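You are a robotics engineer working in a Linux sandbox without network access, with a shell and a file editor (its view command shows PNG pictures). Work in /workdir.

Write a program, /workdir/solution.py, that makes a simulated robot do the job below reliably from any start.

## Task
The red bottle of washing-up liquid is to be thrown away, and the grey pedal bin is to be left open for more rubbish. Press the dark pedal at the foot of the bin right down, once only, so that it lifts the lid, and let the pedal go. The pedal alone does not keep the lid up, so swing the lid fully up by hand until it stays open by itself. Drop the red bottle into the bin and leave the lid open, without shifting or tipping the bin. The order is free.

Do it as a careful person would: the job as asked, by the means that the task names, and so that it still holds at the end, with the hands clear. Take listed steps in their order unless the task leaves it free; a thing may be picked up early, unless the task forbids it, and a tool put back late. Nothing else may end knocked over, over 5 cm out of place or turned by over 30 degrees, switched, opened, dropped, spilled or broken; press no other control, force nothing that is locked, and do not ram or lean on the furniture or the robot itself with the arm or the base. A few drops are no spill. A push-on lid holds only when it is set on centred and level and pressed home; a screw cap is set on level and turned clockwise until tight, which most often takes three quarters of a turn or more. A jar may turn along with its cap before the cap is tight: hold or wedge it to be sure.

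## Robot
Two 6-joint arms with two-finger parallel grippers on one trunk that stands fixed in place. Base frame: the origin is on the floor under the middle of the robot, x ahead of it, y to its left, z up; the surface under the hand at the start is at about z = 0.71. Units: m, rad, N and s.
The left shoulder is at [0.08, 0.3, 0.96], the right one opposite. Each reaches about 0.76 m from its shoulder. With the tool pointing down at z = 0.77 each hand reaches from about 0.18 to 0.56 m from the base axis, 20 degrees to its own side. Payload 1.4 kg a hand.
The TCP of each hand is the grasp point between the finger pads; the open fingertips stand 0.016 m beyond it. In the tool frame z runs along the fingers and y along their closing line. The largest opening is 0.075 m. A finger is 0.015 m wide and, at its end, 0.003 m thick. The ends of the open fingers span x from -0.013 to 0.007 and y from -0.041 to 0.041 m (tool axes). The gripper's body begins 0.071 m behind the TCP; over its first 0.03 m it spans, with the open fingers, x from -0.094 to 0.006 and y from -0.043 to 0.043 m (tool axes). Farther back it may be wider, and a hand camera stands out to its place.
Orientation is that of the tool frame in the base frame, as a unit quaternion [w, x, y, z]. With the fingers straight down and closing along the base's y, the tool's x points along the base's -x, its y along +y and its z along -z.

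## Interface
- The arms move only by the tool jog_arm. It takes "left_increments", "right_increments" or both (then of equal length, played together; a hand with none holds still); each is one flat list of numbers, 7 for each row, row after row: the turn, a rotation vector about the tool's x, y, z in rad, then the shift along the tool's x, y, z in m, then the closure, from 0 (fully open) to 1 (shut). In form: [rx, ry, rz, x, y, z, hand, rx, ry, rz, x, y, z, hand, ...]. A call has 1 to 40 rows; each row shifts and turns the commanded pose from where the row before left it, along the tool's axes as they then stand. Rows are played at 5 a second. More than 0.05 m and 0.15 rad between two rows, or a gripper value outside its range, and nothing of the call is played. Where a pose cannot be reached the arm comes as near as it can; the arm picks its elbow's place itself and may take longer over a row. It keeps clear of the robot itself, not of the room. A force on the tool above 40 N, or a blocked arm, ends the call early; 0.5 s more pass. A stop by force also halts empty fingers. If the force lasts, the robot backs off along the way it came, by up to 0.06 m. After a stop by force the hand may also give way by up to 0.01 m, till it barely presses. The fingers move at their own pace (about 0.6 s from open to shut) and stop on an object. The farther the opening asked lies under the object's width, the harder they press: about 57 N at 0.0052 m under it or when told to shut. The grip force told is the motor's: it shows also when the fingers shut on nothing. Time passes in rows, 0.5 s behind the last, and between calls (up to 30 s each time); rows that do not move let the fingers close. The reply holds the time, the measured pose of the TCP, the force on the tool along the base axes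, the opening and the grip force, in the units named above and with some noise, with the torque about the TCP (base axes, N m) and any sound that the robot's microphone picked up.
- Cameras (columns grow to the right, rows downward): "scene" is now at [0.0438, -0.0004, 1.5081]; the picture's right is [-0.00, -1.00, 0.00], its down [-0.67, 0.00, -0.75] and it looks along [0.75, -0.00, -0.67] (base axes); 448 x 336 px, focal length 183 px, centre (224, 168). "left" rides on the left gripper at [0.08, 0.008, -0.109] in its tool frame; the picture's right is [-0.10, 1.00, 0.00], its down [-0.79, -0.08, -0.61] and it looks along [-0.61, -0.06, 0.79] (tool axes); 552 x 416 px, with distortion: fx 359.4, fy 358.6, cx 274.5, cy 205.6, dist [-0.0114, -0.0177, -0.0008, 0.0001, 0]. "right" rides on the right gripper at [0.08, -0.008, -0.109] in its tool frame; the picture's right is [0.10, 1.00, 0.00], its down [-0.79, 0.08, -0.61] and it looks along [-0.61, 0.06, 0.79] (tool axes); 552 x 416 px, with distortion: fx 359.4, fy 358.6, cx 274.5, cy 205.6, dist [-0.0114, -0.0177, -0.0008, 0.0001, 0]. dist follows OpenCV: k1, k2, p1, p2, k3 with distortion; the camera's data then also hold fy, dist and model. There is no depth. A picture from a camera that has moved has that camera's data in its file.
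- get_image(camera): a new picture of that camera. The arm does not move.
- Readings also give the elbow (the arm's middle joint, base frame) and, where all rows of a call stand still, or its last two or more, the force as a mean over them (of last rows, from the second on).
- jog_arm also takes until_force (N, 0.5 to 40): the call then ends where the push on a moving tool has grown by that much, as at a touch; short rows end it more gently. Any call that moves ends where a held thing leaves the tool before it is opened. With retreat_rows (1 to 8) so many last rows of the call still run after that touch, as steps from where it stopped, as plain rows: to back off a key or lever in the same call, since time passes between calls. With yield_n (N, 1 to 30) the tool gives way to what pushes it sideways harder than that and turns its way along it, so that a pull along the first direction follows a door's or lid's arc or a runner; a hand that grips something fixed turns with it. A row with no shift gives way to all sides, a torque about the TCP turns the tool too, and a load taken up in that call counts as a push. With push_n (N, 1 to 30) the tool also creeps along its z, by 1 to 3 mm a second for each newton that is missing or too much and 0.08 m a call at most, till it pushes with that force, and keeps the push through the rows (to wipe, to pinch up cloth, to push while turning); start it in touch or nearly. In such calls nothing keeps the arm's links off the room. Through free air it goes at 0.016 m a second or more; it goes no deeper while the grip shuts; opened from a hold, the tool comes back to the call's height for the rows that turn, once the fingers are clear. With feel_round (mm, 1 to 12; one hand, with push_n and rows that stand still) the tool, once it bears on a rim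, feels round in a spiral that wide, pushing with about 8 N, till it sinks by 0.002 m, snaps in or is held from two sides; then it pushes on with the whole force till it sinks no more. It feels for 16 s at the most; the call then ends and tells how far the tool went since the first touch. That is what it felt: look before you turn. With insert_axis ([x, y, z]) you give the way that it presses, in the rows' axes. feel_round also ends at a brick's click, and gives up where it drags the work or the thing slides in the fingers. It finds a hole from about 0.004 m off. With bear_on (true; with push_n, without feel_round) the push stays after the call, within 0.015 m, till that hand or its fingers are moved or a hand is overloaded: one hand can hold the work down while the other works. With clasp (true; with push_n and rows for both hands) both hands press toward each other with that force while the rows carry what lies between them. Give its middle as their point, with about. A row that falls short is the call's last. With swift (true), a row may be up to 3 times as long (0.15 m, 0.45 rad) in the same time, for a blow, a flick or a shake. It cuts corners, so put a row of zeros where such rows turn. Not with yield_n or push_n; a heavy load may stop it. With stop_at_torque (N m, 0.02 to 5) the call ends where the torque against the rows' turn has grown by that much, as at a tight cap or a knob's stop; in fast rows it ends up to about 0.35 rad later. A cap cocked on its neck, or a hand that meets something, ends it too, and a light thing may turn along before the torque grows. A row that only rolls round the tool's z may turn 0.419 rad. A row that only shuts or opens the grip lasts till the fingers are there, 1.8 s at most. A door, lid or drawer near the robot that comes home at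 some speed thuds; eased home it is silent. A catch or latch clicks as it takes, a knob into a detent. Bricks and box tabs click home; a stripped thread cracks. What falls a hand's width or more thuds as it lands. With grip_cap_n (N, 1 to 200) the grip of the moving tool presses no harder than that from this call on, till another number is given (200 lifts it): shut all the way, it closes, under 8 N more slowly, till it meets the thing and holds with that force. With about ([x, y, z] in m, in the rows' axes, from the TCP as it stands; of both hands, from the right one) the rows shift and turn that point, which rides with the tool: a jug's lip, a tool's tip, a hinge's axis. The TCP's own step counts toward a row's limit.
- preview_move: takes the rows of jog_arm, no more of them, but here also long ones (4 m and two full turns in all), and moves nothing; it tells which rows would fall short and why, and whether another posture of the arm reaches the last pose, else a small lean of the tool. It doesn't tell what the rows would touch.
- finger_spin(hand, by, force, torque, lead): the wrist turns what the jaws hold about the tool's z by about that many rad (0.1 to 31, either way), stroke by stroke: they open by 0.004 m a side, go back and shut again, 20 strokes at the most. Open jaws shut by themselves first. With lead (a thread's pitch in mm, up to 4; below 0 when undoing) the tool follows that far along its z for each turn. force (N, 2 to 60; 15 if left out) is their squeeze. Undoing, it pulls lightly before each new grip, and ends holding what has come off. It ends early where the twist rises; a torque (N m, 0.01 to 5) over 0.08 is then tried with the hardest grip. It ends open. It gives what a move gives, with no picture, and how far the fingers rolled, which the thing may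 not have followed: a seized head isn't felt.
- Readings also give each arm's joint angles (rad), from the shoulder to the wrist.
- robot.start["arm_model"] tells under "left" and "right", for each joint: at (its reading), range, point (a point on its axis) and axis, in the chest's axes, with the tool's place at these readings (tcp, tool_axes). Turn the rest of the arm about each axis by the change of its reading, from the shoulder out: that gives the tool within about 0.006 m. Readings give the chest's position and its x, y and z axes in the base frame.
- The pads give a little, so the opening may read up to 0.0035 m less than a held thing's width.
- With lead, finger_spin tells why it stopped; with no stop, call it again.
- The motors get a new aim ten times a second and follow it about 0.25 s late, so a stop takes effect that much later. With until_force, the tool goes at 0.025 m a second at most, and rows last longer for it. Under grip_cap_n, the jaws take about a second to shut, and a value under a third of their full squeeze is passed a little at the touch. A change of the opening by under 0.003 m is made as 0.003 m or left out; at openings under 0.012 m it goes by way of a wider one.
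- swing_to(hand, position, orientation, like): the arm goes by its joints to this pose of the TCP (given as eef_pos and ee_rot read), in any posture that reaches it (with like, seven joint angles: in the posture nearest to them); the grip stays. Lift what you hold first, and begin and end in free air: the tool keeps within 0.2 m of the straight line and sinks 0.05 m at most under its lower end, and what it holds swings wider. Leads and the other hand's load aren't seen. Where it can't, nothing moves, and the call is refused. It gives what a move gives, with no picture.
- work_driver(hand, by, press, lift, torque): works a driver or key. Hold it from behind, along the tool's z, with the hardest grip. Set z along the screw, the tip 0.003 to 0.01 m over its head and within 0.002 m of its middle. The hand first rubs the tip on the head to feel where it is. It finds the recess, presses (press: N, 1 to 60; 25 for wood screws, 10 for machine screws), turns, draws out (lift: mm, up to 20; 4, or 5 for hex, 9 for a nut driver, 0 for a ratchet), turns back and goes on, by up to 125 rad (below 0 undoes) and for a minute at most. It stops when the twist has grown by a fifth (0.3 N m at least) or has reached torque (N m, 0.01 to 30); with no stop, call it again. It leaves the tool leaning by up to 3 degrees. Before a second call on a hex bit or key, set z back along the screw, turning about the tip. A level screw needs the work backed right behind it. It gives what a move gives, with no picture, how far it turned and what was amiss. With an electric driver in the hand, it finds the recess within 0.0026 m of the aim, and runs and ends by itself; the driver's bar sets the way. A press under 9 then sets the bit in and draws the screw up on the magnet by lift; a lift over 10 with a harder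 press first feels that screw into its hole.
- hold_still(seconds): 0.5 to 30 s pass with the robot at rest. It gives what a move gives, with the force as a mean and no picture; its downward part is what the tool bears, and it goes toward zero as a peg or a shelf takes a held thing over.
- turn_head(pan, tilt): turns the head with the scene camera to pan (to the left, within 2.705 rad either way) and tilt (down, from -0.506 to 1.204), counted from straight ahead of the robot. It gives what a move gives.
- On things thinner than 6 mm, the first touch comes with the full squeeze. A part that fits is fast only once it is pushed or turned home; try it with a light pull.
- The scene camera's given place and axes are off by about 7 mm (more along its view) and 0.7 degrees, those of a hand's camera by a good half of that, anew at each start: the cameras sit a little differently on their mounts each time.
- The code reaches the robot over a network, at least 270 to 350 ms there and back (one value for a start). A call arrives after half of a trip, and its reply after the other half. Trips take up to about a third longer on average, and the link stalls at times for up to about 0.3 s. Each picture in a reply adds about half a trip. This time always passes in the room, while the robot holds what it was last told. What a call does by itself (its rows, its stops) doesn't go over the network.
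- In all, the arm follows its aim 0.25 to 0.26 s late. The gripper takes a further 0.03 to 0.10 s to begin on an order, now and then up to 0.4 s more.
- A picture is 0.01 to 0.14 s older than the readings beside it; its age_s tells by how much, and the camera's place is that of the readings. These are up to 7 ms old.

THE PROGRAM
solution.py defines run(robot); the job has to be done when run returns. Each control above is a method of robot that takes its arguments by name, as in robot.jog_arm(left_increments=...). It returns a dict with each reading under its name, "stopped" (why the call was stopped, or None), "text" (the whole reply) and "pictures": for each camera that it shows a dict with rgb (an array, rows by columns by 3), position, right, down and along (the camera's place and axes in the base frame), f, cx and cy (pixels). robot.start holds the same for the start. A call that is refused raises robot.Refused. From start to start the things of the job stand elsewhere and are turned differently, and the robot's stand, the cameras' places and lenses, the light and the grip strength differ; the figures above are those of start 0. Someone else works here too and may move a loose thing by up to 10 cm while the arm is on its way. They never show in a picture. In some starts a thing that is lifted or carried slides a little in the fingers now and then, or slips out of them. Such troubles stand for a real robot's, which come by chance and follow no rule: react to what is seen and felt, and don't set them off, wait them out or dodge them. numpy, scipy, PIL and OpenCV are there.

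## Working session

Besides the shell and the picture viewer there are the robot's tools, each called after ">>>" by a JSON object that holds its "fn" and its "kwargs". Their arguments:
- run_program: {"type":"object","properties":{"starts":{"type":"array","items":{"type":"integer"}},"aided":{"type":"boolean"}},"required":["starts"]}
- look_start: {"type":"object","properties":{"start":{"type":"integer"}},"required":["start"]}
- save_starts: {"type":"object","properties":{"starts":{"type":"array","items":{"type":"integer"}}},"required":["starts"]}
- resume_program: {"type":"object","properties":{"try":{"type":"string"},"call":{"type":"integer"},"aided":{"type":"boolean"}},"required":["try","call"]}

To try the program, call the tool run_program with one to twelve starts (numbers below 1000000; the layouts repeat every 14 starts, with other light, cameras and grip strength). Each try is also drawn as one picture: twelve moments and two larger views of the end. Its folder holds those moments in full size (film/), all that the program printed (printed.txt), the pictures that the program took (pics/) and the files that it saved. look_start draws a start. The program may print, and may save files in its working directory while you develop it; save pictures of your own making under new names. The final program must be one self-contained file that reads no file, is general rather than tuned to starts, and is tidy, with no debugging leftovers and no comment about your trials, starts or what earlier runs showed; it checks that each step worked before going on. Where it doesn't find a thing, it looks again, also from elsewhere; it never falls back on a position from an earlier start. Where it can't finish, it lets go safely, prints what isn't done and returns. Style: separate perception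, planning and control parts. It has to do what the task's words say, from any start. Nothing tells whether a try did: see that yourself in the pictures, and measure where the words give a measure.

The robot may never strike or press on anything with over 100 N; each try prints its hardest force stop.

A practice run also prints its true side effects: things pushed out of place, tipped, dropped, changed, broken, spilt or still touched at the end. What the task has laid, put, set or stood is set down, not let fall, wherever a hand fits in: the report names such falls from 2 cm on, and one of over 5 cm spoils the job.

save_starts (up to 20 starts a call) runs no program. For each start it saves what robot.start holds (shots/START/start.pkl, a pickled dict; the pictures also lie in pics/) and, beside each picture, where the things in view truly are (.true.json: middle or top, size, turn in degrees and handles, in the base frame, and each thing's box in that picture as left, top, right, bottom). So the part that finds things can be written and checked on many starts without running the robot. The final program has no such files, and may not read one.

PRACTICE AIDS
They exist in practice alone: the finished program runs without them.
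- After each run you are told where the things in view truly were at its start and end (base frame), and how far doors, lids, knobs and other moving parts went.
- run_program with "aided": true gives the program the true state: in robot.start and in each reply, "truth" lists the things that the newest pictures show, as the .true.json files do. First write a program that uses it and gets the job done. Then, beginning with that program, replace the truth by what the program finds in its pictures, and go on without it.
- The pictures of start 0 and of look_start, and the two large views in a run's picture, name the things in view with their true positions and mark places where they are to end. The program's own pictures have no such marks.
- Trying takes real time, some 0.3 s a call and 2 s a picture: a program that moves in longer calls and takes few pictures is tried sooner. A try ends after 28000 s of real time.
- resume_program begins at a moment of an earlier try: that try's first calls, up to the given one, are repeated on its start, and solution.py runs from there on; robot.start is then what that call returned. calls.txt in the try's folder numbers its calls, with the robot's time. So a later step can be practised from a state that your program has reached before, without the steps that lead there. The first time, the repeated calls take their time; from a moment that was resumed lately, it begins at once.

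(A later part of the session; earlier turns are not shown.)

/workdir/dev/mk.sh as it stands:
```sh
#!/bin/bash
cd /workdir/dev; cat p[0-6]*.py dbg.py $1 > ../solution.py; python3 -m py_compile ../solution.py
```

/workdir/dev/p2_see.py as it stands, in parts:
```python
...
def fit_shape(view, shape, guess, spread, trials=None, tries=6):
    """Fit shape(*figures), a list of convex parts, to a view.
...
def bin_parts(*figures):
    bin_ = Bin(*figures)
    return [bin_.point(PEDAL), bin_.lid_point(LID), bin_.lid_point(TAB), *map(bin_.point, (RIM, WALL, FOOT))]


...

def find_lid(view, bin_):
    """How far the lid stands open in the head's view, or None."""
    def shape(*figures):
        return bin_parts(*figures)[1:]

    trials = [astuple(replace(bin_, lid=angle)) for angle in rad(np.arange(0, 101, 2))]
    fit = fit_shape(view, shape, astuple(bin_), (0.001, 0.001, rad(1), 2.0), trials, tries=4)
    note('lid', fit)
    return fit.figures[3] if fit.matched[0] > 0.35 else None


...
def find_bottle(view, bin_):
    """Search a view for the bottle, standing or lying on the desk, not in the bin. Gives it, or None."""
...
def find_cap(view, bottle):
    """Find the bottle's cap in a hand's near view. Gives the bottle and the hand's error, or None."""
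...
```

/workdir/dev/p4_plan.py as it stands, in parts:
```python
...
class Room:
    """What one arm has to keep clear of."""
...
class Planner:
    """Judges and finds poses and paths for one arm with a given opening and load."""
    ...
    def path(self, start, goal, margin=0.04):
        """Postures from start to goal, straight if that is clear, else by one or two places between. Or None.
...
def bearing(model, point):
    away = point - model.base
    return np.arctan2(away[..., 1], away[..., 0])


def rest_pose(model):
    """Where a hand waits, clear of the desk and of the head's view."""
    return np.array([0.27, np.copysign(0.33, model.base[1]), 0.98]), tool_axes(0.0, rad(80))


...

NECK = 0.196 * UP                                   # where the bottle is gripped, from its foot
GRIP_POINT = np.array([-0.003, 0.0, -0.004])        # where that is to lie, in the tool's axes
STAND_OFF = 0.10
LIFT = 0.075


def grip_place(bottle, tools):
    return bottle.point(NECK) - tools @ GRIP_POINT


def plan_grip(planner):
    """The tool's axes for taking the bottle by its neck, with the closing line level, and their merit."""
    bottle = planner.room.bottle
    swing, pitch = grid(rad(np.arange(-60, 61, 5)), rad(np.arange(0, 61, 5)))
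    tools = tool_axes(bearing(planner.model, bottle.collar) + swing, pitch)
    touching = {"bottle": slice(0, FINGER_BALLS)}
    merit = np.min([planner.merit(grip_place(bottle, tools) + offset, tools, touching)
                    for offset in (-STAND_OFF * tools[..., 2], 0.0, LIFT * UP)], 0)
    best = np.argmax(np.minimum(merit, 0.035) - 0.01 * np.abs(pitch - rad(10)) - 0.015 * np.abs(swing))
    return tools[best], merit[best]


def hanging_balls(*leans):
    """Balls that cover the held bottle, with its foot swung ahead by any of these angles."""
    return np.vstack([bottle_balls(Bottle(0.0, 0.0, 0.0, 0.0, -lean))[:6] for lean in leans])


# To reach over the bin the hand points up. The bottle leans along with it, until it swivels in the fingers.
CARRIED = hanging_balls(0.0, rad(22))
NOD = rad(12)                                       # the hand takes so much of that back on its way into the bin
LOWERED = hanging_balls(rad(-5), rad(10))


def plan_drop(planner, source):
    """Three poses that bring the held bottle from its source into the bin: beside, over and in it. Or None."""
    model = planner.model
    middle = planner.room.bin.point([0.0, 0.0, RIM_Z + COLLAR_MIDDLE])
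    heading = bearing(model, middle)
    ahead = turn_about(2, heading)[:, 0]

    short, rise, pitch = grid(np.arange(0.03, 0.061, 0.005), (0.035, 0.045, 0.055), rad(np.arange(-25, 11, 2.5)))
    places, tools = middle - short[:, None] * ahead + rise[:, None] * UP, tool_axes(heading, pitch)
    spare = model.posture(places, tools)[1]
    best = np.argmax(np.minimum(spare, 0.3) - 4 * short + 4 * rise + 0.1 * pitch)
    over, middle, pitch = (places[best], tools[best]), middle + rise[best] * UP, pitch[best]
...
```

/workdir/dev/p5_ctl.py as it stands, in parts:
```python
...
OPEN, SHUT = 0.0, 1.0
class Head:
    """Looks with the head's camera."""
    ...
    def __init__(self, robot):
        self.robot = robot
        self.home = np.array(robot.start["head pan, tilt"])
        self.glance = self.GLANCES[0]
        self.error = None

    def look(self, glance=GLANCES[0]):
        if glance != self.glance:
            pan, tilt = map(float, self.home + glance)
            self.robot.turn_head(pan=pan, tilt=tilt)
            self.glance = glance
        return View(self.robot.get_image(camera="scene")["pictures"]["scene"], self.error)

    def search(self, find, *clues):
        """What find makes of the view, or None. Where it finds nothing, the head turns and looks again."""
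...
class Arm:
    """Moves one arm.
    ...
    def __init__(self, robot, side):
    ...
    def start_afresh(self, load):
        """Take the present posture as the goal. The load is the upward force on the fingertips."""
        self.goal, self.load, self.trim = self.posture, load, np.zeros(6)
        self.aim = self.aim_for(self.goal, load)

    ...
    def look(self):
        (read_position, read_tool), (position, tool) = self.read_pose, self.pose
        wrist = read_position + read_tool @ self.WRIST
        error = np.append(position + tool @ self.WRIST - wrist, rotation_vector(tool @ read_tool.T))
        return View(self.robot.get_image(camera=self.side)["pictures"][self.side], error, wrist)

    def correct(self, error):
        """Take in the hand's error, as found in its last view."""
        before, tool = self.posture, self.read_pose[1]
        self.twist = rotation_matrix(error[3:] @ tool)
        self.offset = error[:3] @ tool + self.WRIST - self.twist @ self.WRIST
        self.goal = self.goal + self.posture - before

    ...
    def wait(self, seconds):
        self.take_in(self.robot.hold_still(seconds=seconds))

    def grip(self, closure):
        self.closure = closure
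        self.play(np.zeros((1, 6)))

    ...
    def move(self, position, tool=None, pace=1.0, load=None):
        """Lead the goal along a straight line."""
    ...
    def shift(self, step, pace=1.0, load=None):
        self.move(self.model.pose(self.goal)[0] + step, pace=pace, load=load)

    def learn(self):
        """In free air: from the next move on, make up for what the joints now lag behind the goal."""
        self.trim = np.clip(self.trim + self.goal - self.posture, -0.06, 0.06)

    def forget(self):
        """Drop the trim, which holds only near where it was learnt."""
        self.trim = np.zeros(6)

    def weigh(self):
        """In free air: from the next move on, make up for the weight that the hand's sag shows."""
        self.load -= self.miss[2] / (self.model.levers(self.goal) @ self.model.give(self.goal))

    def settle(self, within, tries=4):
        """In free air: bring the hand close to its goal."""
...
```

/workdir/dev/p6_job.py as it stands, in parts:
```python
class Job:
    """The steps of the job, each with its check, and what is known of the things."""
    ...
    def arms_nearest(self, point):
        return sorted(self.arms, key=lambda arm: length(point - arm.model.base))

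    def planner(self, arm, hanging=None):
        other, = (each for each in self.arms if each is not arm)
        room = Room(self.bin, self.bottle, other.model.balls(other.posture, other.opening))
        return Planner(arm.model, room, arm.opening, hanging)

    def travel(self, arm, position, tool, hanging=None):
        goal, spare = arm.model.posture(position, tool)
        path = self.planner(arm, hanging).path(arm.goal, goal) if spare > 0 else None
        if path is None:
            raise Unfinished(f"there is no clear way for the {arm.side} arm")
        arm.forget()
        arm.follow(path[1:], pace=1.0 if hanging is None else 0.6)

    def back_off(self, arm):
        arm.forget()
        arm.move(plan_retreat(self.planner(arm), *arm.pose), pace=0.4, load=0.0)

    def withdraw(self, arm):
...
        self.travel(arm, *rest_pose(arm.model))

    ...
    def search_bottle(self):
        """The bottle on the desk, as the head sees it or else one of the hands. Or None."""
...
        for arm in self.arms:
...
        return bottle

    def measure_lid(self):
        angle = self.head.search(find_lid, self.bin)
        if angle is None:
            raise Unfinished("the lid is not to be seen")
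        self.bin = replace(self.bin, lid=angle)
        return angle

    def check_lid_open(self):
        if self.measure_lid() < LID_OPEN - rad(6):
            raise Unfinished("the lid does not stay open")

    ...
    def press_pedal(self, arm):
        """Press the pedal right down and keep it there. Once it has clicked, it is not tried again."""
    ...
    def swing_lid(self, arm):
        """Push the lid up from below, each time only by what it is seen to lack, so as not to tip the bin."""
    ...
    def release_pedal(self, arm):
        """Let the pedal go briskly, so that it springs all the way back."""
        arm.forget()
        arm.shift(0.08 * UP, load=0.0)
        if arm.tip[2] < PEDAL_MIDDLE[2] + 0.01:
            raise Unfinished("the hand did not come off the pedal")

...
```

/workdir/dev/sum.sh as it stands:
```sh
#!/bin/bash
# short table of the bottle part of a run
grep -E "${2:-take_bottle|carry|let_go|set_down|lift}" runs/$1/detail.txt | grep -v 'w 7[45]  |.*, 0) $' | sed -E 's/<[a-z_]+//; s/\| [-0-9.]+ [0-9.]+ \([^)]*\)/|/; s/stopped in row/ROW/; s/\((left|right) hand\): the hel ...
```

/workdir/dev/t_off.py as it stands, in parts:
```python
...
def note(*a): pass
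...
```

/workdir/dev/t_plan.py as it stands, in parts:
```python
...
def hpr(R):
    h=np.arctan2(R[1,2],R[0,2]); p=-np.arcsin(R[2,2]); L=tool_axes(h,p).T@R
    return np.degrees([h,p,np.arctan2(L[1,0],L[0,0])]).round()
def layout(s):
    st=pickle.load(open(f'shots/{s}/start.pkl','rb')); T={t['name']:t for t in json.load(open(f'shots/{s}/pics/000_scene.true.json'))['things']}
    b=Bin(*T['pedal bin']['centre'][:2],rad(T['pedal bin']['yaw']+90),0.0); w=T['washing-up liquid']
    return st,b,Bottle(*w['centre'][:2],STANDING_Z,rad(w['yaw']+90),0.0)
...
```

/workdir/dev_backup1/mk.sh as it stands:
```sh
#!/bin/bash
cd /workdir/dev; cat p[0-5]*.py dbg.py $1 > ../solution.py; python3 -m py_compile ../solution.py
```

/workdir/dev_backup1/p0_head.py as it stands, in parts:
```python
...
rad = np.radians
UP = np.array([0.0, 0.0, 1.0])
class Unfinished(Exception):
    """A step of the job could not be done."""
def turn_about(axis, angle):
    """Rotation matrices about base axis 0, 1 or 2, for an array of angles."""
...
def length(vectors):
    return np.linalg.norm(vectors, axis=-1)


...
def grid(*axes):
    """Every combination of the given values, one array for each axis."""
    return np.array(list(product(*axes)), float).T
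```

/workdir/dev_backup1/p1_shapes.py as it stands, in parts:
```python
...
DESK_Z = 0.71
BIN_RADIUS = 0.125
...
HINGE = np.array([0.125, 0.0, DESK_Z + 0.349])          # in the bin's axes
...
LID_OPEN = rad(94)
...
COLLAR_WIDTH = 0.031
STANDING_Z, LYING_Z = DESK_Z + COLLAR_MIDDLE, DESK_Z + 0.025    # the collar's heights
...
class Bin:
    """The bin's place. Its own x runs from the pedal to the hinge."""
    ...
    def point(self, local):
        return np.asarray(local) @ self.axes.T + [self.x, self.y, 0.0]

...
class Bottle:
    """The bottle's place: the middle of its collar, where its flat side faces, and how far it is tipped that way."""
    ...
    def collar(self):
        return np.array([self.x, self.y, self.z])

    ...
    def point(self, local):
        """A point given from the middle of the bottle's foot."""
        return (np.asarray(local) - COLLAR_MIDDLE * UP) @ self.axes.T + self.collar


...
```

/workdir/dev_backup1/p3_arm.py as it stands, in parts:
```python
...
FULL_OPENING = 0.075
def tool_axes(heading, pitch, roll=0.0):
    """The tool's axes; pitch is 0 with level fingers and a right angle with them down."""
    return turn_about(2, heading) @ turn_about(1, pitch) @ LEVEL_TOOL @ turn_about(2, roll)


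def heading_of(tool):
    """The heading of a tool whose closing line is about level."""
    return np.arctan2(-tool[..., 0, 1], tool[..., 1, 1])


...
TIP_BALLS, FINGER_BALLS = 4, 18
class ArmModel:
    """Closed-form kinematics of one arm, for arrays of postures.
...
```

```bash
cd /workdir; cat dev/p5_ctl.py dev/p6_job.py dev/dbg.py
```

```text
# ----------------------------------------------------------------- control

OPEN, SHUT = 0.0, 1.0


class Head:
    """Looks with the head's camera."""
    GLANCES = ((0.0, 0.0), (0.25, 0.0), (-0.25, 0.0), (0.0, 0.2), (0.0, -0.2))

    def __init__(self, robot):
        self.robot = robot
        self.home = np.array(robot.start["head pan, tilt"])
        self.glance = self.GLANCES[0]
        self.error = None

    def look(self, glance=GLANCES[0]):
        if glance != self.glance:
            pan, tilt = map(float, self.home + glance)
            self.robot.turn_head(pan=pan, tilt=tilt)
            self.glance = glance
        return View(self.robot.get_image(camera="scene")["pictures"]["scene"], self.error)

    def search(self, find, *clues):
        """What find makes of the view, or None. Where it finds nothing, the head turns and looks again."""
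        for glance in self.GLANCES:
            found = find(self.look(glance), *clues)
            if found is not None:
                return found
        return None


class Arm:
    """Moves one arm.

    The hand truly lies an offset and a twist from where it is read; its camera shows by how much. The goal
    is the posture that the arm is truly to take. The joints are soft, so the aim that the robot is given
    lies beyond the goal: by what they give under the load, and by a trim learnt from the readings.
    """
    ROW_SHIFT, ROW_TURN, MOST_ROWS = 0.04, 0.13, 40
    WRIST = np.array([0.0, 0.0, -0.2])              # in the tool's axes

    def __init__(self, robot, side):
        self.robot, self.side = robot, side
        self.model = ArmModel(robot.start, side)
        self.reading = robot.start
        self.closure = OPEN
        self.sounds = ""
        self.offset, self.twist = np.zeros(3), np.eye(3)        # in the tool's axes, as read
        self.start_afresh(load=0.0)

    def start_afresh(self, load):
        """Take the present posture as the goal. The load is the upward force on the fingertips."""
        self.goal, self.load, self.trim = self.posture, load, np.zeros(6)
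        self.aim = self.aim_for(self.goal, load)

    def aim_for(self, postures, loads):
        positions, tools = self.model.pose(postures + self.trim - loads * self.model.give(postures))
        tools = tools @ self.twist.T
        return positions - tools @ self.offset, tools

    @property
    def read_pose(self):
        w, x, y, z = self.reading[f"{self.side}_ee_rot"]
        return np.array(self.reading[f"{self.side}_eef_pos"]), Rotation.from_quat([x, y, z, w]).as_matrix()

    @property
    def pose(self):
        position, tool = self.read_pose
        return position + tool @ self.offset, tool @ self.twist

    @property
    def posture(self):
        return self.model.posture(*self.pose)[0]

    @property
    def tip(self):
        position, tool = self.pose
        return position + tool @ FINGERTIP

    @property
    def miss(self):
        """The way from where the hand is to where it is to be."""
        return self.model.pose(self.goal)[0] - self.pose[0]

    @property
    def opening(self):
        return self.reading[f"{self.side}_width"]

    @property
    def holding(self):
        return self.closure == SHUT and 0.008 < self.opening < FULL_OPENING - 0.008

    def look(self):
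        (read_position, read_tool), (position, tool) = self.read_pose, self.pose
        wrist = read_position + read_tool @ self.WRIST
        error = np.append(position + tool @ self.WRIST - wrist, rotation_vector(tool @ read_tool.T))
        return View(self.robot.get_image(camera=self.side)["pictures"][self.side], error, wrist)

    def correct(self, error):
        """Take in the hand's error, as found in its last view."""
        before, tool = self.posture, self.read_pose[1]
        self.twist = rotation_matrix(error[3:] @ tool)
        self.offset = error[:3] @ tool + self.WRIST - self.twist @ self.WRIST
        self.goal = self.goal + self.posture - before

    def take_in(self, reading):
        self.reading = reading
        self.sounds += reading.get("heard") or ""
        show(self, 'play')

    def play(self, rows):
        flat = [float(value) for row in rows for value in (*row, self.closure)]
        self.take_in(self.robot.jog_arm(**{f"{self.side}_increments": flat}))
        reason = self.reading["stopped"]
        if reason:
            self.wait(1.0)
            self.start_afresh(self.load if self.holding else 0.0)
            raise Unfinished(f"the {self.side} arm was stopped: {reason}")

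    def wait(self, seconds):
        self.take_in(self.robot.hold_still(seconds=seconds))

    def grip(self, closure):
        self.closure = closure
        self.play(np.zeros((1, 6)))

    def lead(self, positions, tools, pace):
        """Lead the aim through these poses, easing in and out."""
        positions = np.vstack([self.aim[0], positions])
        turns = Rotation.from_matrix(np.concatenate([[self.aim[1]], tools]))
        costs = np.maximum(length(np.diff(positions, axis=0)) / self.ROW_SHIFT,
                           (turns[:-1].inv() * turns[1:]).magnitude() / self.ROW_TURN) / pace
        marks = np.concatenate([[0.0], np.cumsum(costs + 1e-6)])
        rows_in_all = np.pi / 2 * marks[-1]
        calls = int(np.ceil(rows_in_all / self.MOST_ROWS))
        count = max(int(np.ceil(rows_in_all / calls)), 2)
        eased = (1 - np.cos(np.pi * np.arange(1, count + 1) / count)) / 2
        for call in range(calls):
            at = np.minimum((call + eased) / calls, 1.0) * marks[-1]
            places = np.column_stack([np.interp(at, marks, column) for column in positions.T])
            rows = []
            for place, tool in zip(places, Slerp(marks, turns)(at).as_matrix()):
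                position, axes = self.aim
                rows.append([*rotation_vector(axes.T @ tool), *((place - position) @ axes)])
                self.aim = place, tool
            self.play(rows)

    def follow(self, postures, pace=1.0, load=None):
        """Lead the goal through these postures, while the load changes evenly to a new one."""
        loads = np.linspace(self.load, self.load if load is None else load, len(postures) + 1)[1:]
        self.goal, self.load = postures[-1], loads[-1]
        self.lead(*self.aim_for(postures, loads[:, None]), pace)

    def move(self, position, tool=None, pace=1.0, load=None):
        """Lead the goal along a straight line."""
        start, axes = self.model.pose(self.goal)
        turn = np.zeros(3) if tool is None else rotation_vector(axes.T @ tool)
        shares = np.linspace(0.05, 1.0, 20)[:, None]
        postures, spare = self.model.posture(start + shares * (position - start), axes @ rotation_matrix(shares * turn))
        if spare[-1] < 0 or spare.min() < -0.1:
            raise Unfinished(f"the {self.side} arm does not reach so far")
        self.follow(postures, pace, load)

    def shift(self, step, pace=1.0, load=None):
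        self.move(self.model.pose(self.goal)[0] + step, pace=pace, load=load)

    def learn(self):
        """In free air: from the next move on, make up for what the joints now lag behind the goal."""
        self.trim = np.clip(self.trim + self.goal - self.posture, -0.06, 0.06)

    def forget(self):
        """Drop the trim, which holds only near where it was learnt."""
        self.trim = np.zeros(6)

    def weigh(self):
        """In free air: from the next move on, make up for the weight that the hand's sag shows."""
        self.load -= self.miss[2] / (self.model.levers(self.goal) @ self.model.give(self.goal))

    def settle(self, within, tries=4):
        """In free air: bring the hand close to its goal."""
        for _ in range(tries):
            if length(self.miss) < within:
                break
            self.learn()
            self.follow(self.goal[None], pace=0.3)


class Job:
    """The steps of the job, each with its check, and what is known of the things."""
    TRIES = 4
    LEAST_MERIT = 0.012
    MOST_PRESS = 32.0
    BOTTLE_WEIGHT = 5.5
    BEFORE_LID = LID_BY_PEDAL - rad(17)             # where the pushing hand waits, as an angle of the lid

    def __init__(self, robot):
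        self.head = Head(robot)
        self.arms = Arm(robot, "left"), Arm(robot, "right")
        self.bin = self.bottle = None
        self.to_do = ["press the pedal", "leave the lid fully open", "drop the bottle into the bin"]

    def do(self):
        for arm in self.arms:
            arm.closure = SHUT
            arm.move(*rest_pose(arm.model))
        self.survey()
        pusher, presser = self.arms_nearest(self.bin.point(HINGE))

        self.press_pedal(presser)
        self.to_do.remove("press the pedal")

        # The hand on the pedal also steadies the bin while the lid is pushed to its stop.
        self.swing_lid(pusher)
        self.withdraw(pusher)
        self.release_pedal(presser)
        self.withdraw(presser)
        self.check_lid_open()

        self.throw_away()
        self.to_do.remove("drop the bottle into the bin")
        self.check_lid_open()

    def stand_down(self):
        """Take both hands off whatever they touch, as far as that can be done."""
        for arm in sorted(self.arms, key=lambda arm: arm.load):
            try:
                if arm.load > 0:
                    self.release_pedal(arm)
                if self.bin is not None:
                    self.withdraw(arm)
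            except Unfinished as trouble:
                print(f"The {arm.side} arm stays where it is: {trouble}.")

    # Getting about

    def arms_nearest(self, point):
        return sorted(self.arms, key=lambda arm: length(point - arm.model.base))

    def planner(self, arm, hanging=None):
        other, = (each for each in self.arms if each is not arm)
        room = Room(self.bin, self.bottle, other.model.balls(other.posture, other.opening))
        return Planner(arm.model, room, arm.opening, hanging)

    def travel(self, arm, position, tool, hanging=None):
        goal, spare = arm.model.posture(position, tool)
        path = self.planner(arm, hanging).path(arm.goal, goal) if spare > 0 else None
        if path is None:
            raise Unfinished(f"there is no clear way for the {arm.side} arm")
        arm.forget()
        arm.follow(path[1:], pace=1.0 if hanging is None else 0.6)

    def back_off(self, arm):
        arm.forget()
        arm.move(plan_retreat(self.planner(arm), *arm.pose), pace=0.4, load=0.0)

    def withdraw(self, arm):
        self.bottle = find_bottle(self.head.look(), self.bin) or self.bottle
        self.travel(arm, *rest_pose(arm.model))

    # Looking

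    def survey(self):
        found = self.head.search(find_bin, 0.0, 0.0)
        if found is None:
            raise Unfinished("the bin is not to be seen")
        self.bin, self.head.error = found
        self.bottle = self.search_bottle()

    def search_bottle(self):
        """The bottle on the desk, as the head sees it or else one of the hands. Or None."""
        bottle = self.head.search(find_bottle, self.bin)
        for arm in self.arms:
            bottle = bottle or find_bottle(arm.look(), self.bin)
        return bottle

    def measure_lid(self):
        angle = self.head.search(find_lid, self.bin)
        if angle is None:
            raise Unfinished("the lid is not to be seen")
        self.bin = replace(self.bin, lid=angle)
        return angle

    def check_lid_open(self):
        if self.measure_lid() < LID_OPEN - rad(6):
            raise Unfinished("the lid does not stay open")

    # The pedal and the lid

    def press_pedal(self, arm):
        """Press the pedal right down and keep it there. Once it has clicked, it is not tried again."""
        for _ in range(self.TRIES):
            arm.sounds = ""
            try:
                self.bear_down(arm, self.aim_at_pedal(arm))
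                return
            except Unfinished as trouble:
                if "click" in arm.sounds or self.bin.lid > rad(30):
                    raise
                print(f"Beginning anew at the pedal: {trouble}.")
            self.back_off(arm)
            self.withdraw(arm)
            self.survey()
        raise Unfinished("the pedal could not be pressed")

    def aim_at_pedal(self, arm):
        """Bring the shut fingertips just over the pedal. Gives the hand's place at the touch."""
        tool, merit = plan_press(self.planner(arm))
        if merit < self.LEAST_MERIT:
            raise Unfinished("there is no room for the hand at the pedal")
        touch = self.bin.point(PRESS_POINT) - tool @ FINGERTIP

        # The first sighting only brings the whole pedal into view for the second.
        sightings = 0
        for aside, back in ((0.015, 0.12), (0.015, 0.1), (0.04, 0.14), (-0.01, 0.14), (0.015, 0.11)):
            self.travel(arm, touch + tool @ (aside, 0.0, -back), tool)
            error = find_pedal(arm.look(), self.bin)
            if error is not None:
                arm.correct(error)
                sightings += 1
            if sightings == 2:
                break
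        else:
            raise Unfinished("the pedal is not where it was seen")

        for rise in (0.05, 0.035, 0.02):
            arm.move(touch + rise * UP, tool, pace=0.3)
            arm.learn()
        return touch

    def bear_down(self, arm, touch):
        """Follow the pedal down in short steps, pressing harder only where it stalls, till it has lifted the lid."""
        load, stalls = 0.0, 0
        while load < self.MOST_PRESS:
            height = arm.pose[0][2]
            arm.move(np.append(touch[:2], height - 0.004), pace=0.15, load=load)
            stalled = height - arm.pose[0][2] < 0.002
            load, stalls = load + 1.5 * stalled, (stalls + 1) * stalled
            if stalls == 3:
                stalls = 0
                if self.measure_lid() > LID_BY_PEDAL - rad(4):
                    return
                if self.bin.lid < rad(5) and height < touch[2] - 0.8 * PEDAL_TRAVEL:
                    raise Unfinished("the fingers are not on the pedal")
        raise Unfinished("the pedal does not go down")

    def swing_lid(self, arm):
        """Push the lid up from below, each time only by what it is seen to lack, so as not to tip the bin."""
        spot, tool, merit = plan_push(self.planner(arm))
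        if merit < self.LEAST_MERIT:
            raise Unfinished("there is no room for the hand under the lid")

        def at(angle):
            return replace(self.bin, lid=angle).lid_point(spot) - tool @ FINGERTIP

        self.travel(arm, at(self.BEFORE_LID), tool)
        reach = LID_OPEN - rad(11)
        for _ in range(self.TRIES + 2):
            before = self.bin.lid
            arm.move(at(reach - rad(8)), pace=0.4)
            arm.move(at(reach), pace=0.15)
            arm.move(at(self.BEFORE_LID), pace=0.3)
            lack = LID_OPEN - self.measure_lid()
            at_its_stop = lack < rad(5) and self.bin.lid < before + rad(0.5)
            if lack < rad(2) or at_its_stop:
                return
            reach += min(lack - rad(1), rad(13))
        raise Unfinished("the lid does not swing up")

    def release_pedal(self, arm):
        """Let the pedal go briskly, so that it springs all the way back."""
        arm.forget()
        arm.shift(0.08 * UP, load=0.0)
        if arm.tip[2] < PEDAL_MIDDLE[2] + 0.01:
            raise Unfinished("the hand did not come off the pedal")

    # The bottle

    def throw_away(self):
        """Carry the bottle into the bin. Where it is moved or lost on the way, find it and begin anew."""
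        over_bin = False
        for _ in range(self.TRIES + 1):
            self.bottle = self.search_bottle()
            if self.bottle is None:
                if over_bin:
                    return
                raise Unfinished("the bottle is not to be seen")
            arm, tool = self.choose_grip()
            try:
                self.take_bottle(arm, tool)
                self.carry_into_bin(arm)
            except Unfinished as trouble:
                print(f"Beginning anew at the bottle: {trouble}.")
            over_bin = length((arm.pose[0] - self.bin.point(np.zeros(3)))[:2]) < BIN_RADIUS
            self.let_go(arm)
            if not over_bin:
                self.back_off(arm)
            self.withdraw(arm)
        raise Unfinished("the bottle could not be brought into the bin")

    def choose_grip(self):
        """The nearest arm that has room to take the bottle, and its tool's axes for that."""
        grips = [(arm, *plan_grip(replace(self.planner(arm), opening=FULL_OPENING)))
                 for arm in self.arms_nearest(self.bottle.collar)]
        arm, tool, merit = max(grips, key=lambda grip: min(grip[2], 0.02))
        if merit < self.LEAST_MERIT:
            raise Unfinished("no hand has room to take the bottle")
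        return arm, tool

    def take_bottle(self, arm, tool):
        """Grip the bottle by its neck and lift it. The hand's camera guides the last stretch."""
        arm.grip(OPEN)
        self.travel(arm, grip_place(self.bottle, tool) + tool @ (0.015, 0.0, -STAND_OFF), tool)
        for back in (0.06, 0.03, 0.0, 0.0):
            found = find_cap(arm.look(), self.bottle)
            if found is None or length(found[0].collar - self.bottle.collar) > 0.025:
                raise Unfinished("the bottle is not where it was seen")
            self.bottle, error = found
            arm.correct(error)
            arm.learn()
            arm.move(grip_place(self.bottle, tool) - back * tool[:, 2], tool, pace=0.4)
        arm.settle(0.004)
        arm.grip(SHUT)
        if abs(arm.opening - COLLAR_WIDTH) > 0.008:
            raise Unfinished("the fingers did not close on the bottle's neck")
        arm.shift(np.zeros(3), pace=0.3, load=-self.BOTTLE_WEIGHT)
        for _ in range(3):
            arm.shift(LIFT / 3 * UP, pace=0.3)
            self.check_holding(arm)
            arm.weigh()

    def check_holding(self, arm):
        if not arm.holding:
            raise Unfinished("the bottle slipped out of the fingers")

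    def carry_into_bin(self, arm):
        source, self.bottle = self.bottle.collar, None
        poses = plan_drop(self.planner(arm), source)
        if poses is None:
            raise Unfinished(f"the {arm.side} arm does not reach over the bin")
        beside, over, inside = poses
        self.travel(arm, *beside, hanging=CARRIED)
        for pose in (over, inside):
            arm.settle(0.006)
            self.check_holding(arm)
            arm.move(*pose, pace=0.45)
        arm.settle(0.006)

    def let_go(self, arm):
        arm.grip(OPEN)
        arm.wait(1.0)
        arm.start_afresh(load=0.0)


def run(robot):
    job = Job(robot)
    try:
        job.do()
    except (Unfinished, robot.Refused) as trouble:
        job.stand_down()
        print(f"Not done: {', '.join(job.to_do)}. The reason: {trouble}.")
    else:
        print("The bottle is in the bin and the lid stands open.")


np.set_printoptions(precision=3, suppress=True, linewidth=200)
DETAIL=open('detail.txt','w')
import pickle,sys,traceback
def truth(d,name):
    for x in d.get('truth') or []:
        if x['name']==name: return x
def where():
    f=sys._getframe(2); out=[]
    while f:
        if type(f.f_locals.get('self')).__name__=='Job': out.append(f.f_code.co_name)
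        f=f.f_back
    return '<'.join(out[:2])
def show(arm,tag):
    d=arm.reading; p,R=arm.pose
    a=truth(d,'pedal'); b=truth(d,'pedal bin lid'); c=truth(d,'pedal bin'); w=truth(d,'washing-up liquid')
    mm=lambda v: ','.join(str(int(round(1000*x))) for x in v)
    print(len(LOG)-1,where(),arm.side[0],d['t'],mm(p),'miss',mm(arm.miss),'off',mm(p-arm.read_pose[0]),f'L{arm.load:.1f}','F',','.join(str(round(x)) for x in d[arm.side+'_ft_force']),'w',mm([arm.opening]),d['stopped'] or '',
          *(('|',a and a['now'],b and b['now'],c and (mm(c['centre'][:2]),c['yaw'],c['tilt']),w and (mm(w['centre']),w['tilt'])) if d.get('truth') else ()),d.get('heard',''),file=DETAIL,flush=True)
def note(tag,fit):
    if fit is None: print('   ',tag,None,file=DETAIL,flush=True); return
    f=fit.figures.copy()
    if tag in('bin','lid','pedal'): f[2:]*=57.3
    else: f[3:]*=57.3
    print('   ',len(LOG)-1,tag,f,round(fit.score),fit.matched.round(2),(fit.error*np.repeat([1e3,57.3],3)).round(1),file=DETAIL,flush=True)
LOG=[]
class Logged:
    """dev wrapper: keeps every reply for offline work"""
    def __init__(s,robot):
        s._r=robot; s.start=robot.start; s.Refused=robot.Refused; LOG.append(('start',{},robot.start))
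    def __getattr__(s,name):
        f=getattr(s._r,name)
        def call(**kw):
            d=f(**kw); LOG.append((name,dict(kw,tag=where()),d)); return d
        return call
plain_run=run
def run(robot):
    try: plain_run(Logged(robot))
    finally: pickle.dump(LOG,open('log.pkl','wb'))
```

```bash
cd /workdir; ls runs | tail -20; for d in runs/010*; do echo -n "$d thud:"; grep -c thud $d/detail.txt; done; grep -h -A3 "left the tool" runs/010*/detail.txt | cut -c1-110,170-260 | head -24
```

```text
009_start20
009_start22
009_start23
010_start28
010_start29
010_start30
010_start31
010_start32
010_start33
010_start34
010_start35
010_start36
010_start37
010_start38
010_start39
011_start34
011_start37
011_start38
012_start37
012_start38
runs/010_start28 thud:1
runs/010_start29 thud:1
runs/010_start30 thud:1
runs/010_start31 thud:1
runs/010_start32 thud:1
runs/010_start33 thud:1
runs/010_start34 thud:1
runs/010_start35 thud:1
runs/010_start36 thud:1
runs/010_start37 thud:1
runs/010_start38 thud:1
runs/010_start39 thud:1
63 take_bottle<throw_away l 129.6 727,6,1024 miss -16,10,-72 off 0,-4,9 L-6.7 F -2,0,-1 w 0 stopped in row 6 (e is now the measured one | -0.0 94.0 ('601,-177', -135.0, 0) ('703,18,823', 0) 
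64 take_bottle<throw_away l 131.5 727,6,1024 miss -16,10,-72 off 0,-4,9 L-6.7 F -2,1,0 w 0  | -0.0 94.0 ('601,
65 let_go<throw_away l 133.1 727,6,1025 miss 0,0,0 off 0,-4,9 L0.0 F -4,1,-1 w 75  | -0.0 94.0 ('601,-177', -1
66 let_go<throw_away l 135.0 727,6,1025 miss 0,0,0 off 0,-4,9 L0.0 F -3,2,0 w 75  | -0.0 94.0 ('601,-177', -13
--
61 take_bottle<throw_away l 123.6 467,209,969 miss -23,5,-42 off 5,18,-16 L-5.5 F 0,1,0 w 0 stopped in row 4 (e is now the measured one | -0.0 94.0 ('550,-100', -90.0, 0) ('442,211,823', 0) 
62 take_bottle<throw_away l 125.4 467,209,968 miss -23,5,-41 off 5,18,-16 L-5.5 F 0,0,0 w 0  | -0.0 94.0 ('550
63 let_go<throw_away l 126.9 467,209,968 miss 0,0,0 off 5,18,-16 L0.0 F 0,0,0 w 75  | -0.0 94.0 ('550,-100', -
64 let_go<throw_away l 128.8 467,209,968 miss 0,0,0 off 5,18,-16 L0.0 F 1,1,0 w 75  | -0.0 94.0 ('550,-100', -
--
64 take_bottle<throw_away l 128.5 492,220,968 miss -20,2,-41 off 12,16,-22 L-5.5 F 0,-1,0 w 0 stopped in row 4ose is now the measured one | -0.0 94.0 ('550,-100', -90.0, 0) ('462,220,823', 0) 
65 take_bottle<throw_away l 130.3 492,220,968 miss -20,2,-41 off 12,16,-22 L-5.5 F 0,-1,0 w 0  | -0.0 94.0 ('5
66 let_go<throw_away l 131.8 493,219,970 miss -1,0,-2 off 12,16,-22 L0.0 F 1,0,1 w 74  | -0.0 94.0 ('550,-100'
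67 let_go<throw_away l 133.6 493,219,970 miss -1,0,-2 off 12,16,-22 L0.0 F 0,0,1 w 74  | -0.0 94.0 ('550,-100'
--
85 take_bottle<throw_away l 168.7 495,225,969 miss -21,3,-42 off 16,14,-22 L-5.5 F -2,0,-1 w 0 stopped in row pose is now the measured one | -0.0 94.0 ('550,-100', -90.0, 0) ('458,220,823', 1) 
86 take_bottle<throw_away l 170.6 494,225,968 miss -20,3,-41 off 16,14,-22 L-5.5 F -1,0,0 w 0  | -0.0 94.0 ('5
87 let_go<throw_away l 172.1 494,225,968 miss 0,0,0 off 16,14,-22 L0.0 F 1,0,-1 w 75  | -0.0 94.0 ('550,-100',
88 let_go<throw_away l 173.9 494,225,968 miss 0,0,0 off 16,14,-22 L0.0 F -2,0,-1 w 75  | -0.0 94.0 ('550,-100'
```

```bash
cd /workdir; cp -r dev dev_backup2; python3 - <<'EOF'
import re
def sub(path, old, new):
    s=open(path).read()
    assert s.count(old)==1, (path, old, s.count(old))
    open(path,'w').write(s.replace(old,new))

sub('dev/p2_see.py','''def find_lid(view, bin_):''','''def find_bin_again(view, bin_):
    """Find the bin near its last place, also where an arm hides a part of it. Gives it, or None."""
    steps = np.arange(-0.12, 0.121, 0.01)
    trials = grid(steps, steps, [0.0]).T + astuple(bin_)[:3]
    fit = fit_shape(view, lambda *place: bin_parts(*place, bin_.lid)[1:], astuple(bin_)[:3], (0.05, 0.05, rad(5)), trials)
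    note('bin', fit)
    return Bin(*fit.figures, bin_.lid) if fit.matched[0] > 0.35 else None


def find_lid(view, bin_):''')

s=open('dev/p4_plan.py').read()
a=s.index('NECK = 0.196'); b=s.index('def hanging_balls')
s=s[:a]+'''NECK = 0.196 * UP                                   # where the bottle is gripped, from its foot
GRIP_POINT = np.array([-0.003, 0.0, -0.004])        # where that is to lie, in the tool's axes
STAND_OFF = 0.10
LIFTED_Z = STANDING_Z + 0.07                        # of the hand, with the bottle hanging clear of the desk


def grip_place(bottle, tools):
    """The hand's place for gripping the bottle's neck, with the fingertips clear of the desk."""
    place = bottle.point(NECK) - tools @ GRIP_POINT
    return place + np.maximum(DESK_Z + 0.026 - place[..., 2:], 0) * UP


def plan_grip(planner):
    """The tool's axes for taking the bottle by its neck, and their merit.

    The closing line lies level and square to the bottle, so a lying one swivels upright as it is lifted.
    """
    bottle = planner.room.bottle
    ahead = bearing(planner.model, bottle.collar)
    if bottle.upright:
        swing, pitch = grid(rad(np.arange(-60, 61, 5)), rad(np.arange(0, 61, 5)))
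        tools = tool_axes(ahead + swing, pitch)
        awkward = 0.01 * np.abs(pitch - rad(10)) + 0.015 * np.abs(swing)
    else:
        side, skew, pitch = grid((0.0, np.pi), rad(np.arange(-20, 21, 10)), rad(np.arange(40, 101, 5)))
        tools = tool_axes(bottle.yaw + side + skew, pitch)
        awkward = 0.01 * np.abs(pitch - rad(65)) + 0.03 * np.abs(skew)
    places = grip_place(bottle, tools)
    lifted = places + (LIFTED_Z - places[:, 2:]) * UP
    touching = {"bottle": slice(0, FINGER_BALLS), "desk": slice(0, FINGER_BALLS)}
    merit = np.min([planner.merit(each, tools, touching)
                    for each in (places - STAND_OFF * tools[..., 2], places, lifted)], 0)
    best = np.argmax(np.minimum(merit, 0.035) - awkward)
    return tools[best], merit[best]


'''+s[b:]
open('dev/p4_plan.py','w').write(s)
EOF
cat dev/t_plan.py | head -40; cat dev/logs.py
```

```text
import sys,pickle,json,time; sys.path.insert(0,'dev')
exec(''.join(open(f'dev/{f}.py').read() for f in('p0_head','p1_shapes','p3_arm','p4_plan')))
from lib0 import quat_to_mat
np.set_printoptions(precision=3,suppress=True,linewidth=200)
def hpr(R):
    h=np.arctan2(R[1,2],R[0,2]); p=-np.arcsin(R[2,2]); L=tool_axes(h,p).T@R
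    return np.degrees([h,p,np.arctan2(L[1,0],L[0,0])]).round()
def layout(s):
    st=pickle.load(open(f'shots/{s}/start.pkl','rb')); T={t['name']:t for t in json.load(open(f'shots/{s}/pics/000_scene.true.json'))['things']}
    b=Bin(*T['pedal bin']['centre'][:2],rad(T['pedal bin']['yaw']+90),0.0); w=T['washing-up liquid']
    return st,b,Bottle(*w['centre'][:2],STANDING_Z,rad(w['yaw']+90),0.0)
if __name__=='__main__':
  for s in range(14):
    st,b,bo=layout(s)
    M={k:ArmModel(st,k) for k in('left','right')}
    far=(np.array([[0,0,5.]]),np.array([0.]))
    P=Planner(M['left'],Room(b,bo,far),0.0); R,m=plan_press(P)
    lk=[round(float(P.merit((b.point(PRESS_POINT)-R@FINGERTIP-k*R[:,2])[None],R[None])[0]),3) for k in (0.07,0.09,0.12)]
    P=Planner(M['left'],Room(replace(b,lid=LID_OPEN),bo,far),0.075); G,g=plan_grip(P)
    D=plan_drop(Planner(M['left'],Room(replace(b,lid=LID_OPEN),None,far),0.03),bo.collar)
    print(s,bo.collar[:2],'press',hpr(R),round(m,3),lk,'grip',hpr(G),round(g,3),'drop',*[f'{p}{hpr(T)[1]}' for p,T in D],round(float(M['left'].posture(*D[1])[1]),2))
import pickle,numpy as np
from PIL import Image, ImageDraw
def loadlog(run): return pickle.load(open(f'/workdir/runs/{run}/log.pkl','rb'))
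def pics(run):
    out=[]
    for i,(n,kw,d) in enumerate(loadlog(run)):
        for c,p in (d.get('pictures') or {}).items(): out.append((i,kw.get('tag',''),c,p,d))
    return out
def sheet(items,cols,w,out='/workdir/pics/a.png'):
    h=int(w*items[0][1].shape[0]/items[0][1].shape[1]); W=Image.new('RGB',(cols*w,((len(items)+cols-1)//cols)*h))
    for i,(t,a) in enumerate(items):
        im=Image.fromarray(a).resize((w,h),Image.BICUBIC); ImageDraw.Draw(im).text((3,3),t,fill=(255,255,0)); W.paste(im,((i%cols)*w,(i//cols)*h))
    W.save(out)
```

```bash
cd /workdir; cat > dev/t_lie.py <<'EOF'
import sys; sys.path.insert(0,'dev')
from t_plan import *
far=(np.array([[0,0,5.]]),np.array([0.]))
for s in range(14):
    st,b,bo=layout(s); b=replace(b,lid=LID_OPEN)
    M={k:ArmModel(st,k) for k in('left','right')}
    row=[]
    for yaw in rad(np.arange(0,360,30)):
        c=bo.collar+0.22*turn_about(2,yaw)[:,0]
        lie=Bottle(c[0],c[1],LYING_Z,yaw,np.pi/2)
        if np.hypot(c[0]-b.x,c[1]-b.y)<0.15: row.append('  bin '); continue
        r=[plan_grip(Planner(M[k],Room(b,lie,far),0.075)) for k in M]
        G,g=max(r,key=lambda x:x[1]); row.append(f'{int(g*1000):3d}/{int(hpr(G)[1]):2d}' if g>0.012 else '  --  ')
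    print(s,bo.collar[:2],np.array([b.x,b.y]),' '.join(row))
EOF
python3 dev/t_lie.py
```

```text
0 [0.522 0.168] [ 0.55 -0.1 ]   --     --     --    16/65  32/85  23/85  23/85  34/70   --     bin    bin    --  
1 [0.461 0.228] [ 0.55 -0.1 ]   --     --     --    28/75  33/85  17/90   --    20/85  40/65   bin    bin    --  
2 [0.436 0.067] [ 0.5  -0.15]   --     --    16/65  27/80  23/85   --     --    15/65   --     bin    bin    --  
3 [0.754 0.206] [ 0.601 -0.106]   --     --     --     --     --     --    13/65  12/45   bin    --     --     --  
4 [0.466 0.152] [ 0.55 -0.1 ]   --     --     --    25/70  35/85  23/85   --    21/85   --     bin    bin    --  
5 [0.516 0.098] [ 0.55 -0.1 ]   --     --     --     --    32/85  23/85  22/85   --     bin    bin    bin    --  
6 [0.7  0.02] [ 0.601 -0.177]   --     --     --     --     --     --     --     bin    bin    bin    --     --  
7 [0.513 0.164] [ 0.55 -0.1 ]   --     --     --    16/65  34/85  23/85  19/85  31/80   --     bin    bin    --  
8 [0.526 0.187] [ 0.55 -0.1 ]   --     --     --    16/65  31/80  23/85  23/85  33/85   --     bin    bin    --  
9 [0.436 0.21 ] [ 0.55 -0.1 ]   --     --    16/65  27/75  35/85   --     --    15/65  35/65   bin    bin    --  
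10 [0.466 0.211] [ 0.55 -0.1 ]   --     --     --    26/75  34/85  23/85   --    25/85  35/65   bin    bin    --  
11 [0.512 0.191] [ 0.54  -0.095]   --     --     --    16/65  31/85  23/85  18/85  35/70   --     bin    bin    --  
12 [0.51  0.231] [ 0.55 -0.1 ]   --     --     --    16/65  30/80  23/85  18/90  31/80  17/65   bin    --     --  
13 [0.432 0.245] [ 0.55 -0.1 ]   --     --    16/65  23/75  32/85   --     --     --    40/65   --     --     --  
```

View /workdir/start0/pics/000_scene.png

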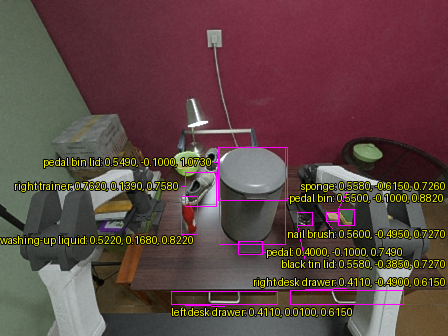

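```bash
cd /workdir; python3 - <<'EOF'
def sub(path, old, new):
    s=open(path).read()
    assert s.count(old)==1, (path, old, s.count(old))
    open(path,'w').write(s.replace(old,new))
P='dev/p6_job.py'
s=open(P).read()
a=s.index('    def __init__(self, robot):'); b=s.index('    # Getting about')
s=s[:a]+'''    def __init__(self, robot):
        self.head = Head(robot)
        self.arms = Arm(robot, "left"), Arm(robot, "right")
        self.bin = self.bottle = None
        self.pressed = self.thrown_away = False

    @property
    def lid_open(self):
        return self.bin is not None and self.bin.lid > LID_OPEN - rad(6)

    @property
    def undone(self):
        steps = {"the pedal is not pressed": self.pressed, "the lid is not fully open": self.lid_open,
                 "the bottle is not known to be in the bin": self.thrown_away}
        return [step for step, done in steps.items() if not done]

    def do(self):
        for arm in self.arms:
            arm.closure = SHUT
            arm.move(*rest_pose(arm.model))
        self.survey()
        pusher, presser = self.arms_nearest(self.bin.point(HINGE))

        self.press_pedal(presser)
        self.pressed = True

        # The hand on the pedal also steadies the bin while the lid is pushed to its stop.
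        self.swing_lid(pusher)
        self.withdraw(pusher)
        self.release_pedal(presser)
        self.withdraw(presser)
        self.check_lid_open()

        self.throw_away()
        self.thrown_away = True
        self.check_lid_open()

    def stand_down(self):
        """Take both hands off whatever they touch, as far as that can be done."""
        for arm in sorted(self.arms, key=lambda arm: arm.load):
            try:
                if arm.load > 0:
                    self.release_pedal(arm)
                if self.bin is not None and not arm.holding:
                    self.withdraw(arm)
            except Unfinished as trouble:
                print(f"The {arm.side} arm stays where it is: {trouble}.")

'''+s[b:]
a=s.index('    # Looking'); b=s.index('    def search_bottle')
s=s[:a]+'''    # Looking

    def survey(self):
        found = self.head.search(find_bin, 0.0, 0.0)
        if found is None:
            raise Unfinished("the bin is not to be seen")
        self.bin, self.head.error = found
        self.bottle = self.search_bottle()

    def bin_has_moved(self):
        """Whether the bin now stands elsewhere; if so, its new place is taken in."""
        bin_ = self.head.search(find_bin_again, self.bin)
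        if bin_ is None:
            raise Unfinished("the bin is not to be seen")
        moved = np.hypot(bin_.x - self.bin.x, bin_.y - self.bin.y) > 0.008
        if moved:
            self.bin = bin_
        return moved

'''+s[b:]
a=s.index('    # The bottle')
s=s[:a]+'''    # The bottle

    def throw_away(self):
        """Carry the bottle into the bin. Where it is moved or lost on the way, find it and begin anew."""
        for _ in range(2 * self.TRIES):
            self.bottle = self.search_bottle()
            if self.bottle is None:
                raise Unfinished("the bottle is not to be seen")
            arm, tool = self.choose_grip()
            source, arm.sounds = self.bottle.collar, ""
            try:
                self.grip_bottle(arm, tool)
                self.lift_bottle(arm)
                self.carry_into_bin(arm, source)
            except Unfinished as trouble:
                print(f"Trouble with the bottle: {trouble}.")
                if arm.holding and arm.load < 0:
                    self.set_down(arm, source)
            over_bin = length((arm.pose[0] - self.bin.point(np.zeros(3)))[:2]) < BIN_RADIUS
            self.let_go(arm)
            if not over_bin:
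                self.back_off(arm)
            self.withdraw(arm)
            if over_bin and "thud" in arm.sounds and find_bottle(self.head.look(), self.bin) is None:
                return
        raise Unfinished("the bottle could not be brought into the bin")

    def choose_grip(self):
        """The nearest arm that can take the bottle and reach into the bin, and its tool's axes for the grip."""
        grips = [(arm, *plan_grip(replace(self.planner(arm), opening=FULL_OPENING)))
                 for arm in self.arms_nearest(self.bottle.collar)]
        for arm, tool, merit in sorted(grips, key=lambda grip: -min(grip[2], 0.02)):
            if merit > self.LEAST_MERIT and plan_drop(self.planner(arm), self.bottle.collar) is not None:
                return arm, tool
        raise Unfinished("no hand has room to take the bottle to the bin")

    def grip_bottle(self, arm, tool):
        """Grip the bottle by its neck. The hand's camera guides the last stretch."""
        arm.grip(OPEN)
        self.travel(arm, grip_place(self.bottle, tool) + tool @ (0.015, 0.0, -STAND_OFF), tool)
        for back in (0.06, 0.03, 0.0, 0.0):
            found = find_cap(arm.look(), self.bottle)
            if found is None or length(found[0].collar - self.bottle.collar) > 0.025:
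                raise Unfinished("it is not where it was seen")
            self.bottle, error = found
            arm.correct(error)
            arm.learn()
            arm.move(grip_place(self.bottle, tool) - back * tool[:, 2], tool, pace=0.4)
        arm.settle(0.004)
        arm.grip(SHUT)
        if abs(arm.opening - COLLAR_WIDTH) > 0.008:
            raise Unfinished("the fingers did not close on its neck")

    def lift_bottle(self, arm):
        """Take up the bottle's weight and lift it clear of the desk, in short steps that show the arm's sag."""
        arm.shift(np.zeros(3), pace=0.3, load=-self.BOTTLE_WEIGHT * (1.0 if self.bottle.upright else 0.5))
        position, tool = arm.model.pose(arm.goal)
        rise = LIFTED_Z - position[2]
        steps = round(rise / 0.025)
        for _ in range(steps):
            arm.shift(rise / steps * UP, pace=0.3)
            self.check_holding(arm)
            arm.weigh()
        if not self.bottle.upright:
            arm.forget()
            arm.move(position + rise * UP, facing_out(arm.model, position, tool), pace=0.5)
        self.bottle = None

    def check_holding(self, arm):
        if not arm.holding:
            raise Unfinished("it slipped out of the fingers")

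    def carry_into_bin(self, arm, source):
        for _ in range(self.TRIES):
            poses = plan_drop(self.planner(arm), source)
            if poses is None:
                raise Unfinished(f"the {arm.side} arm does not reach over the bin")
            beside, over, inside = poses
            self.travel(arm, *beside, hanging=CARRIED)
            if not self.bin_has_moved():
                break
        else:
            raise Unfinished("the bin does not stay in its place")
        for pose in (over, inside):
            arm.settle(0.006)
            self.check_holding(arm)
            arm.move(*pose, pace=0.45)
        arm.settle(0.006)

    def set_down(self, arm, source):
        """Stand the held bottle back on the desk, under where its collar was."""
        standing = Bottle(*source[:2], STANDING_Z, 0.0, 0.0)
        tool = tool_axes(bearing(arm.model, source), rad(10))
        self.bottle = None
        self.travel(arm, np.append(source[:2], LIFTED_Z), tool, hanging=CARRIED)
        arm.settle(0.006)
        arm.move(grip_place(standing, tool), pace=0.2)
        arm.shift(np.zeros(3), pace=0.2, load=0.0)
        self.bottle = standing

    def let_go(self, arm):
        arm.grip(OPEN)
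        arm.wait(1.0)
        arm.start_afresh(load=0.0)


def run(robot):
    job = Job(robot)
    try:
        job.do()
    except (Unfinished, robot.Refused) as trouble:
        job.stand_down()
        print(f"Not done: {', '.join(job.undone) or 'the last check'}. The reason: {trouble}.")
    else:
        print("The bottle is in the bin and the lid stands open.")
'''
open(P,'w').write(s)
sub(P,'''        if self.measure_lid() < LID_OPEN - rad(6):
            raise''','''        self.measure_lid()
        if not self.lid_open:
            raise''')
sub(P,'''            raise Unfinished("the pedal is not where it was seen")

''','''            raise Unfinished("the pedal is not where it was seen")
        if self.bin_has_moved():
            raise Unfinished("the bin is not where it was seen")

''')
sub('dev/p4_plan.py','''def hanging_balls''','''def facing_out(model, position, tool):
    """The tool's axes, turned about the vertical till the hand faces away from its shoulder."""
    return turn_about(2, bearing(model, position) - heading_of(tool)) @ tool


def hanging_balls''')
sub('dev/p4_plan.py','''    model = planner.model
    middle = planner.room.bin.point''','''    model, planner = planner.model, replace(planner, room=replace(planner.room, bottle=None), opening=COLLAR_WIDTH)
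    middle = planner.room.bin.point''')
sub('dev/p5_ctl.py','-0.06, 0.06)','-0.08, 0.08)')
EOF
dev/mk.sh; sed -i 's/take_bottle|carry/grip_bottle|carry/' dev/sum.sh
```

```text
(no output)
```

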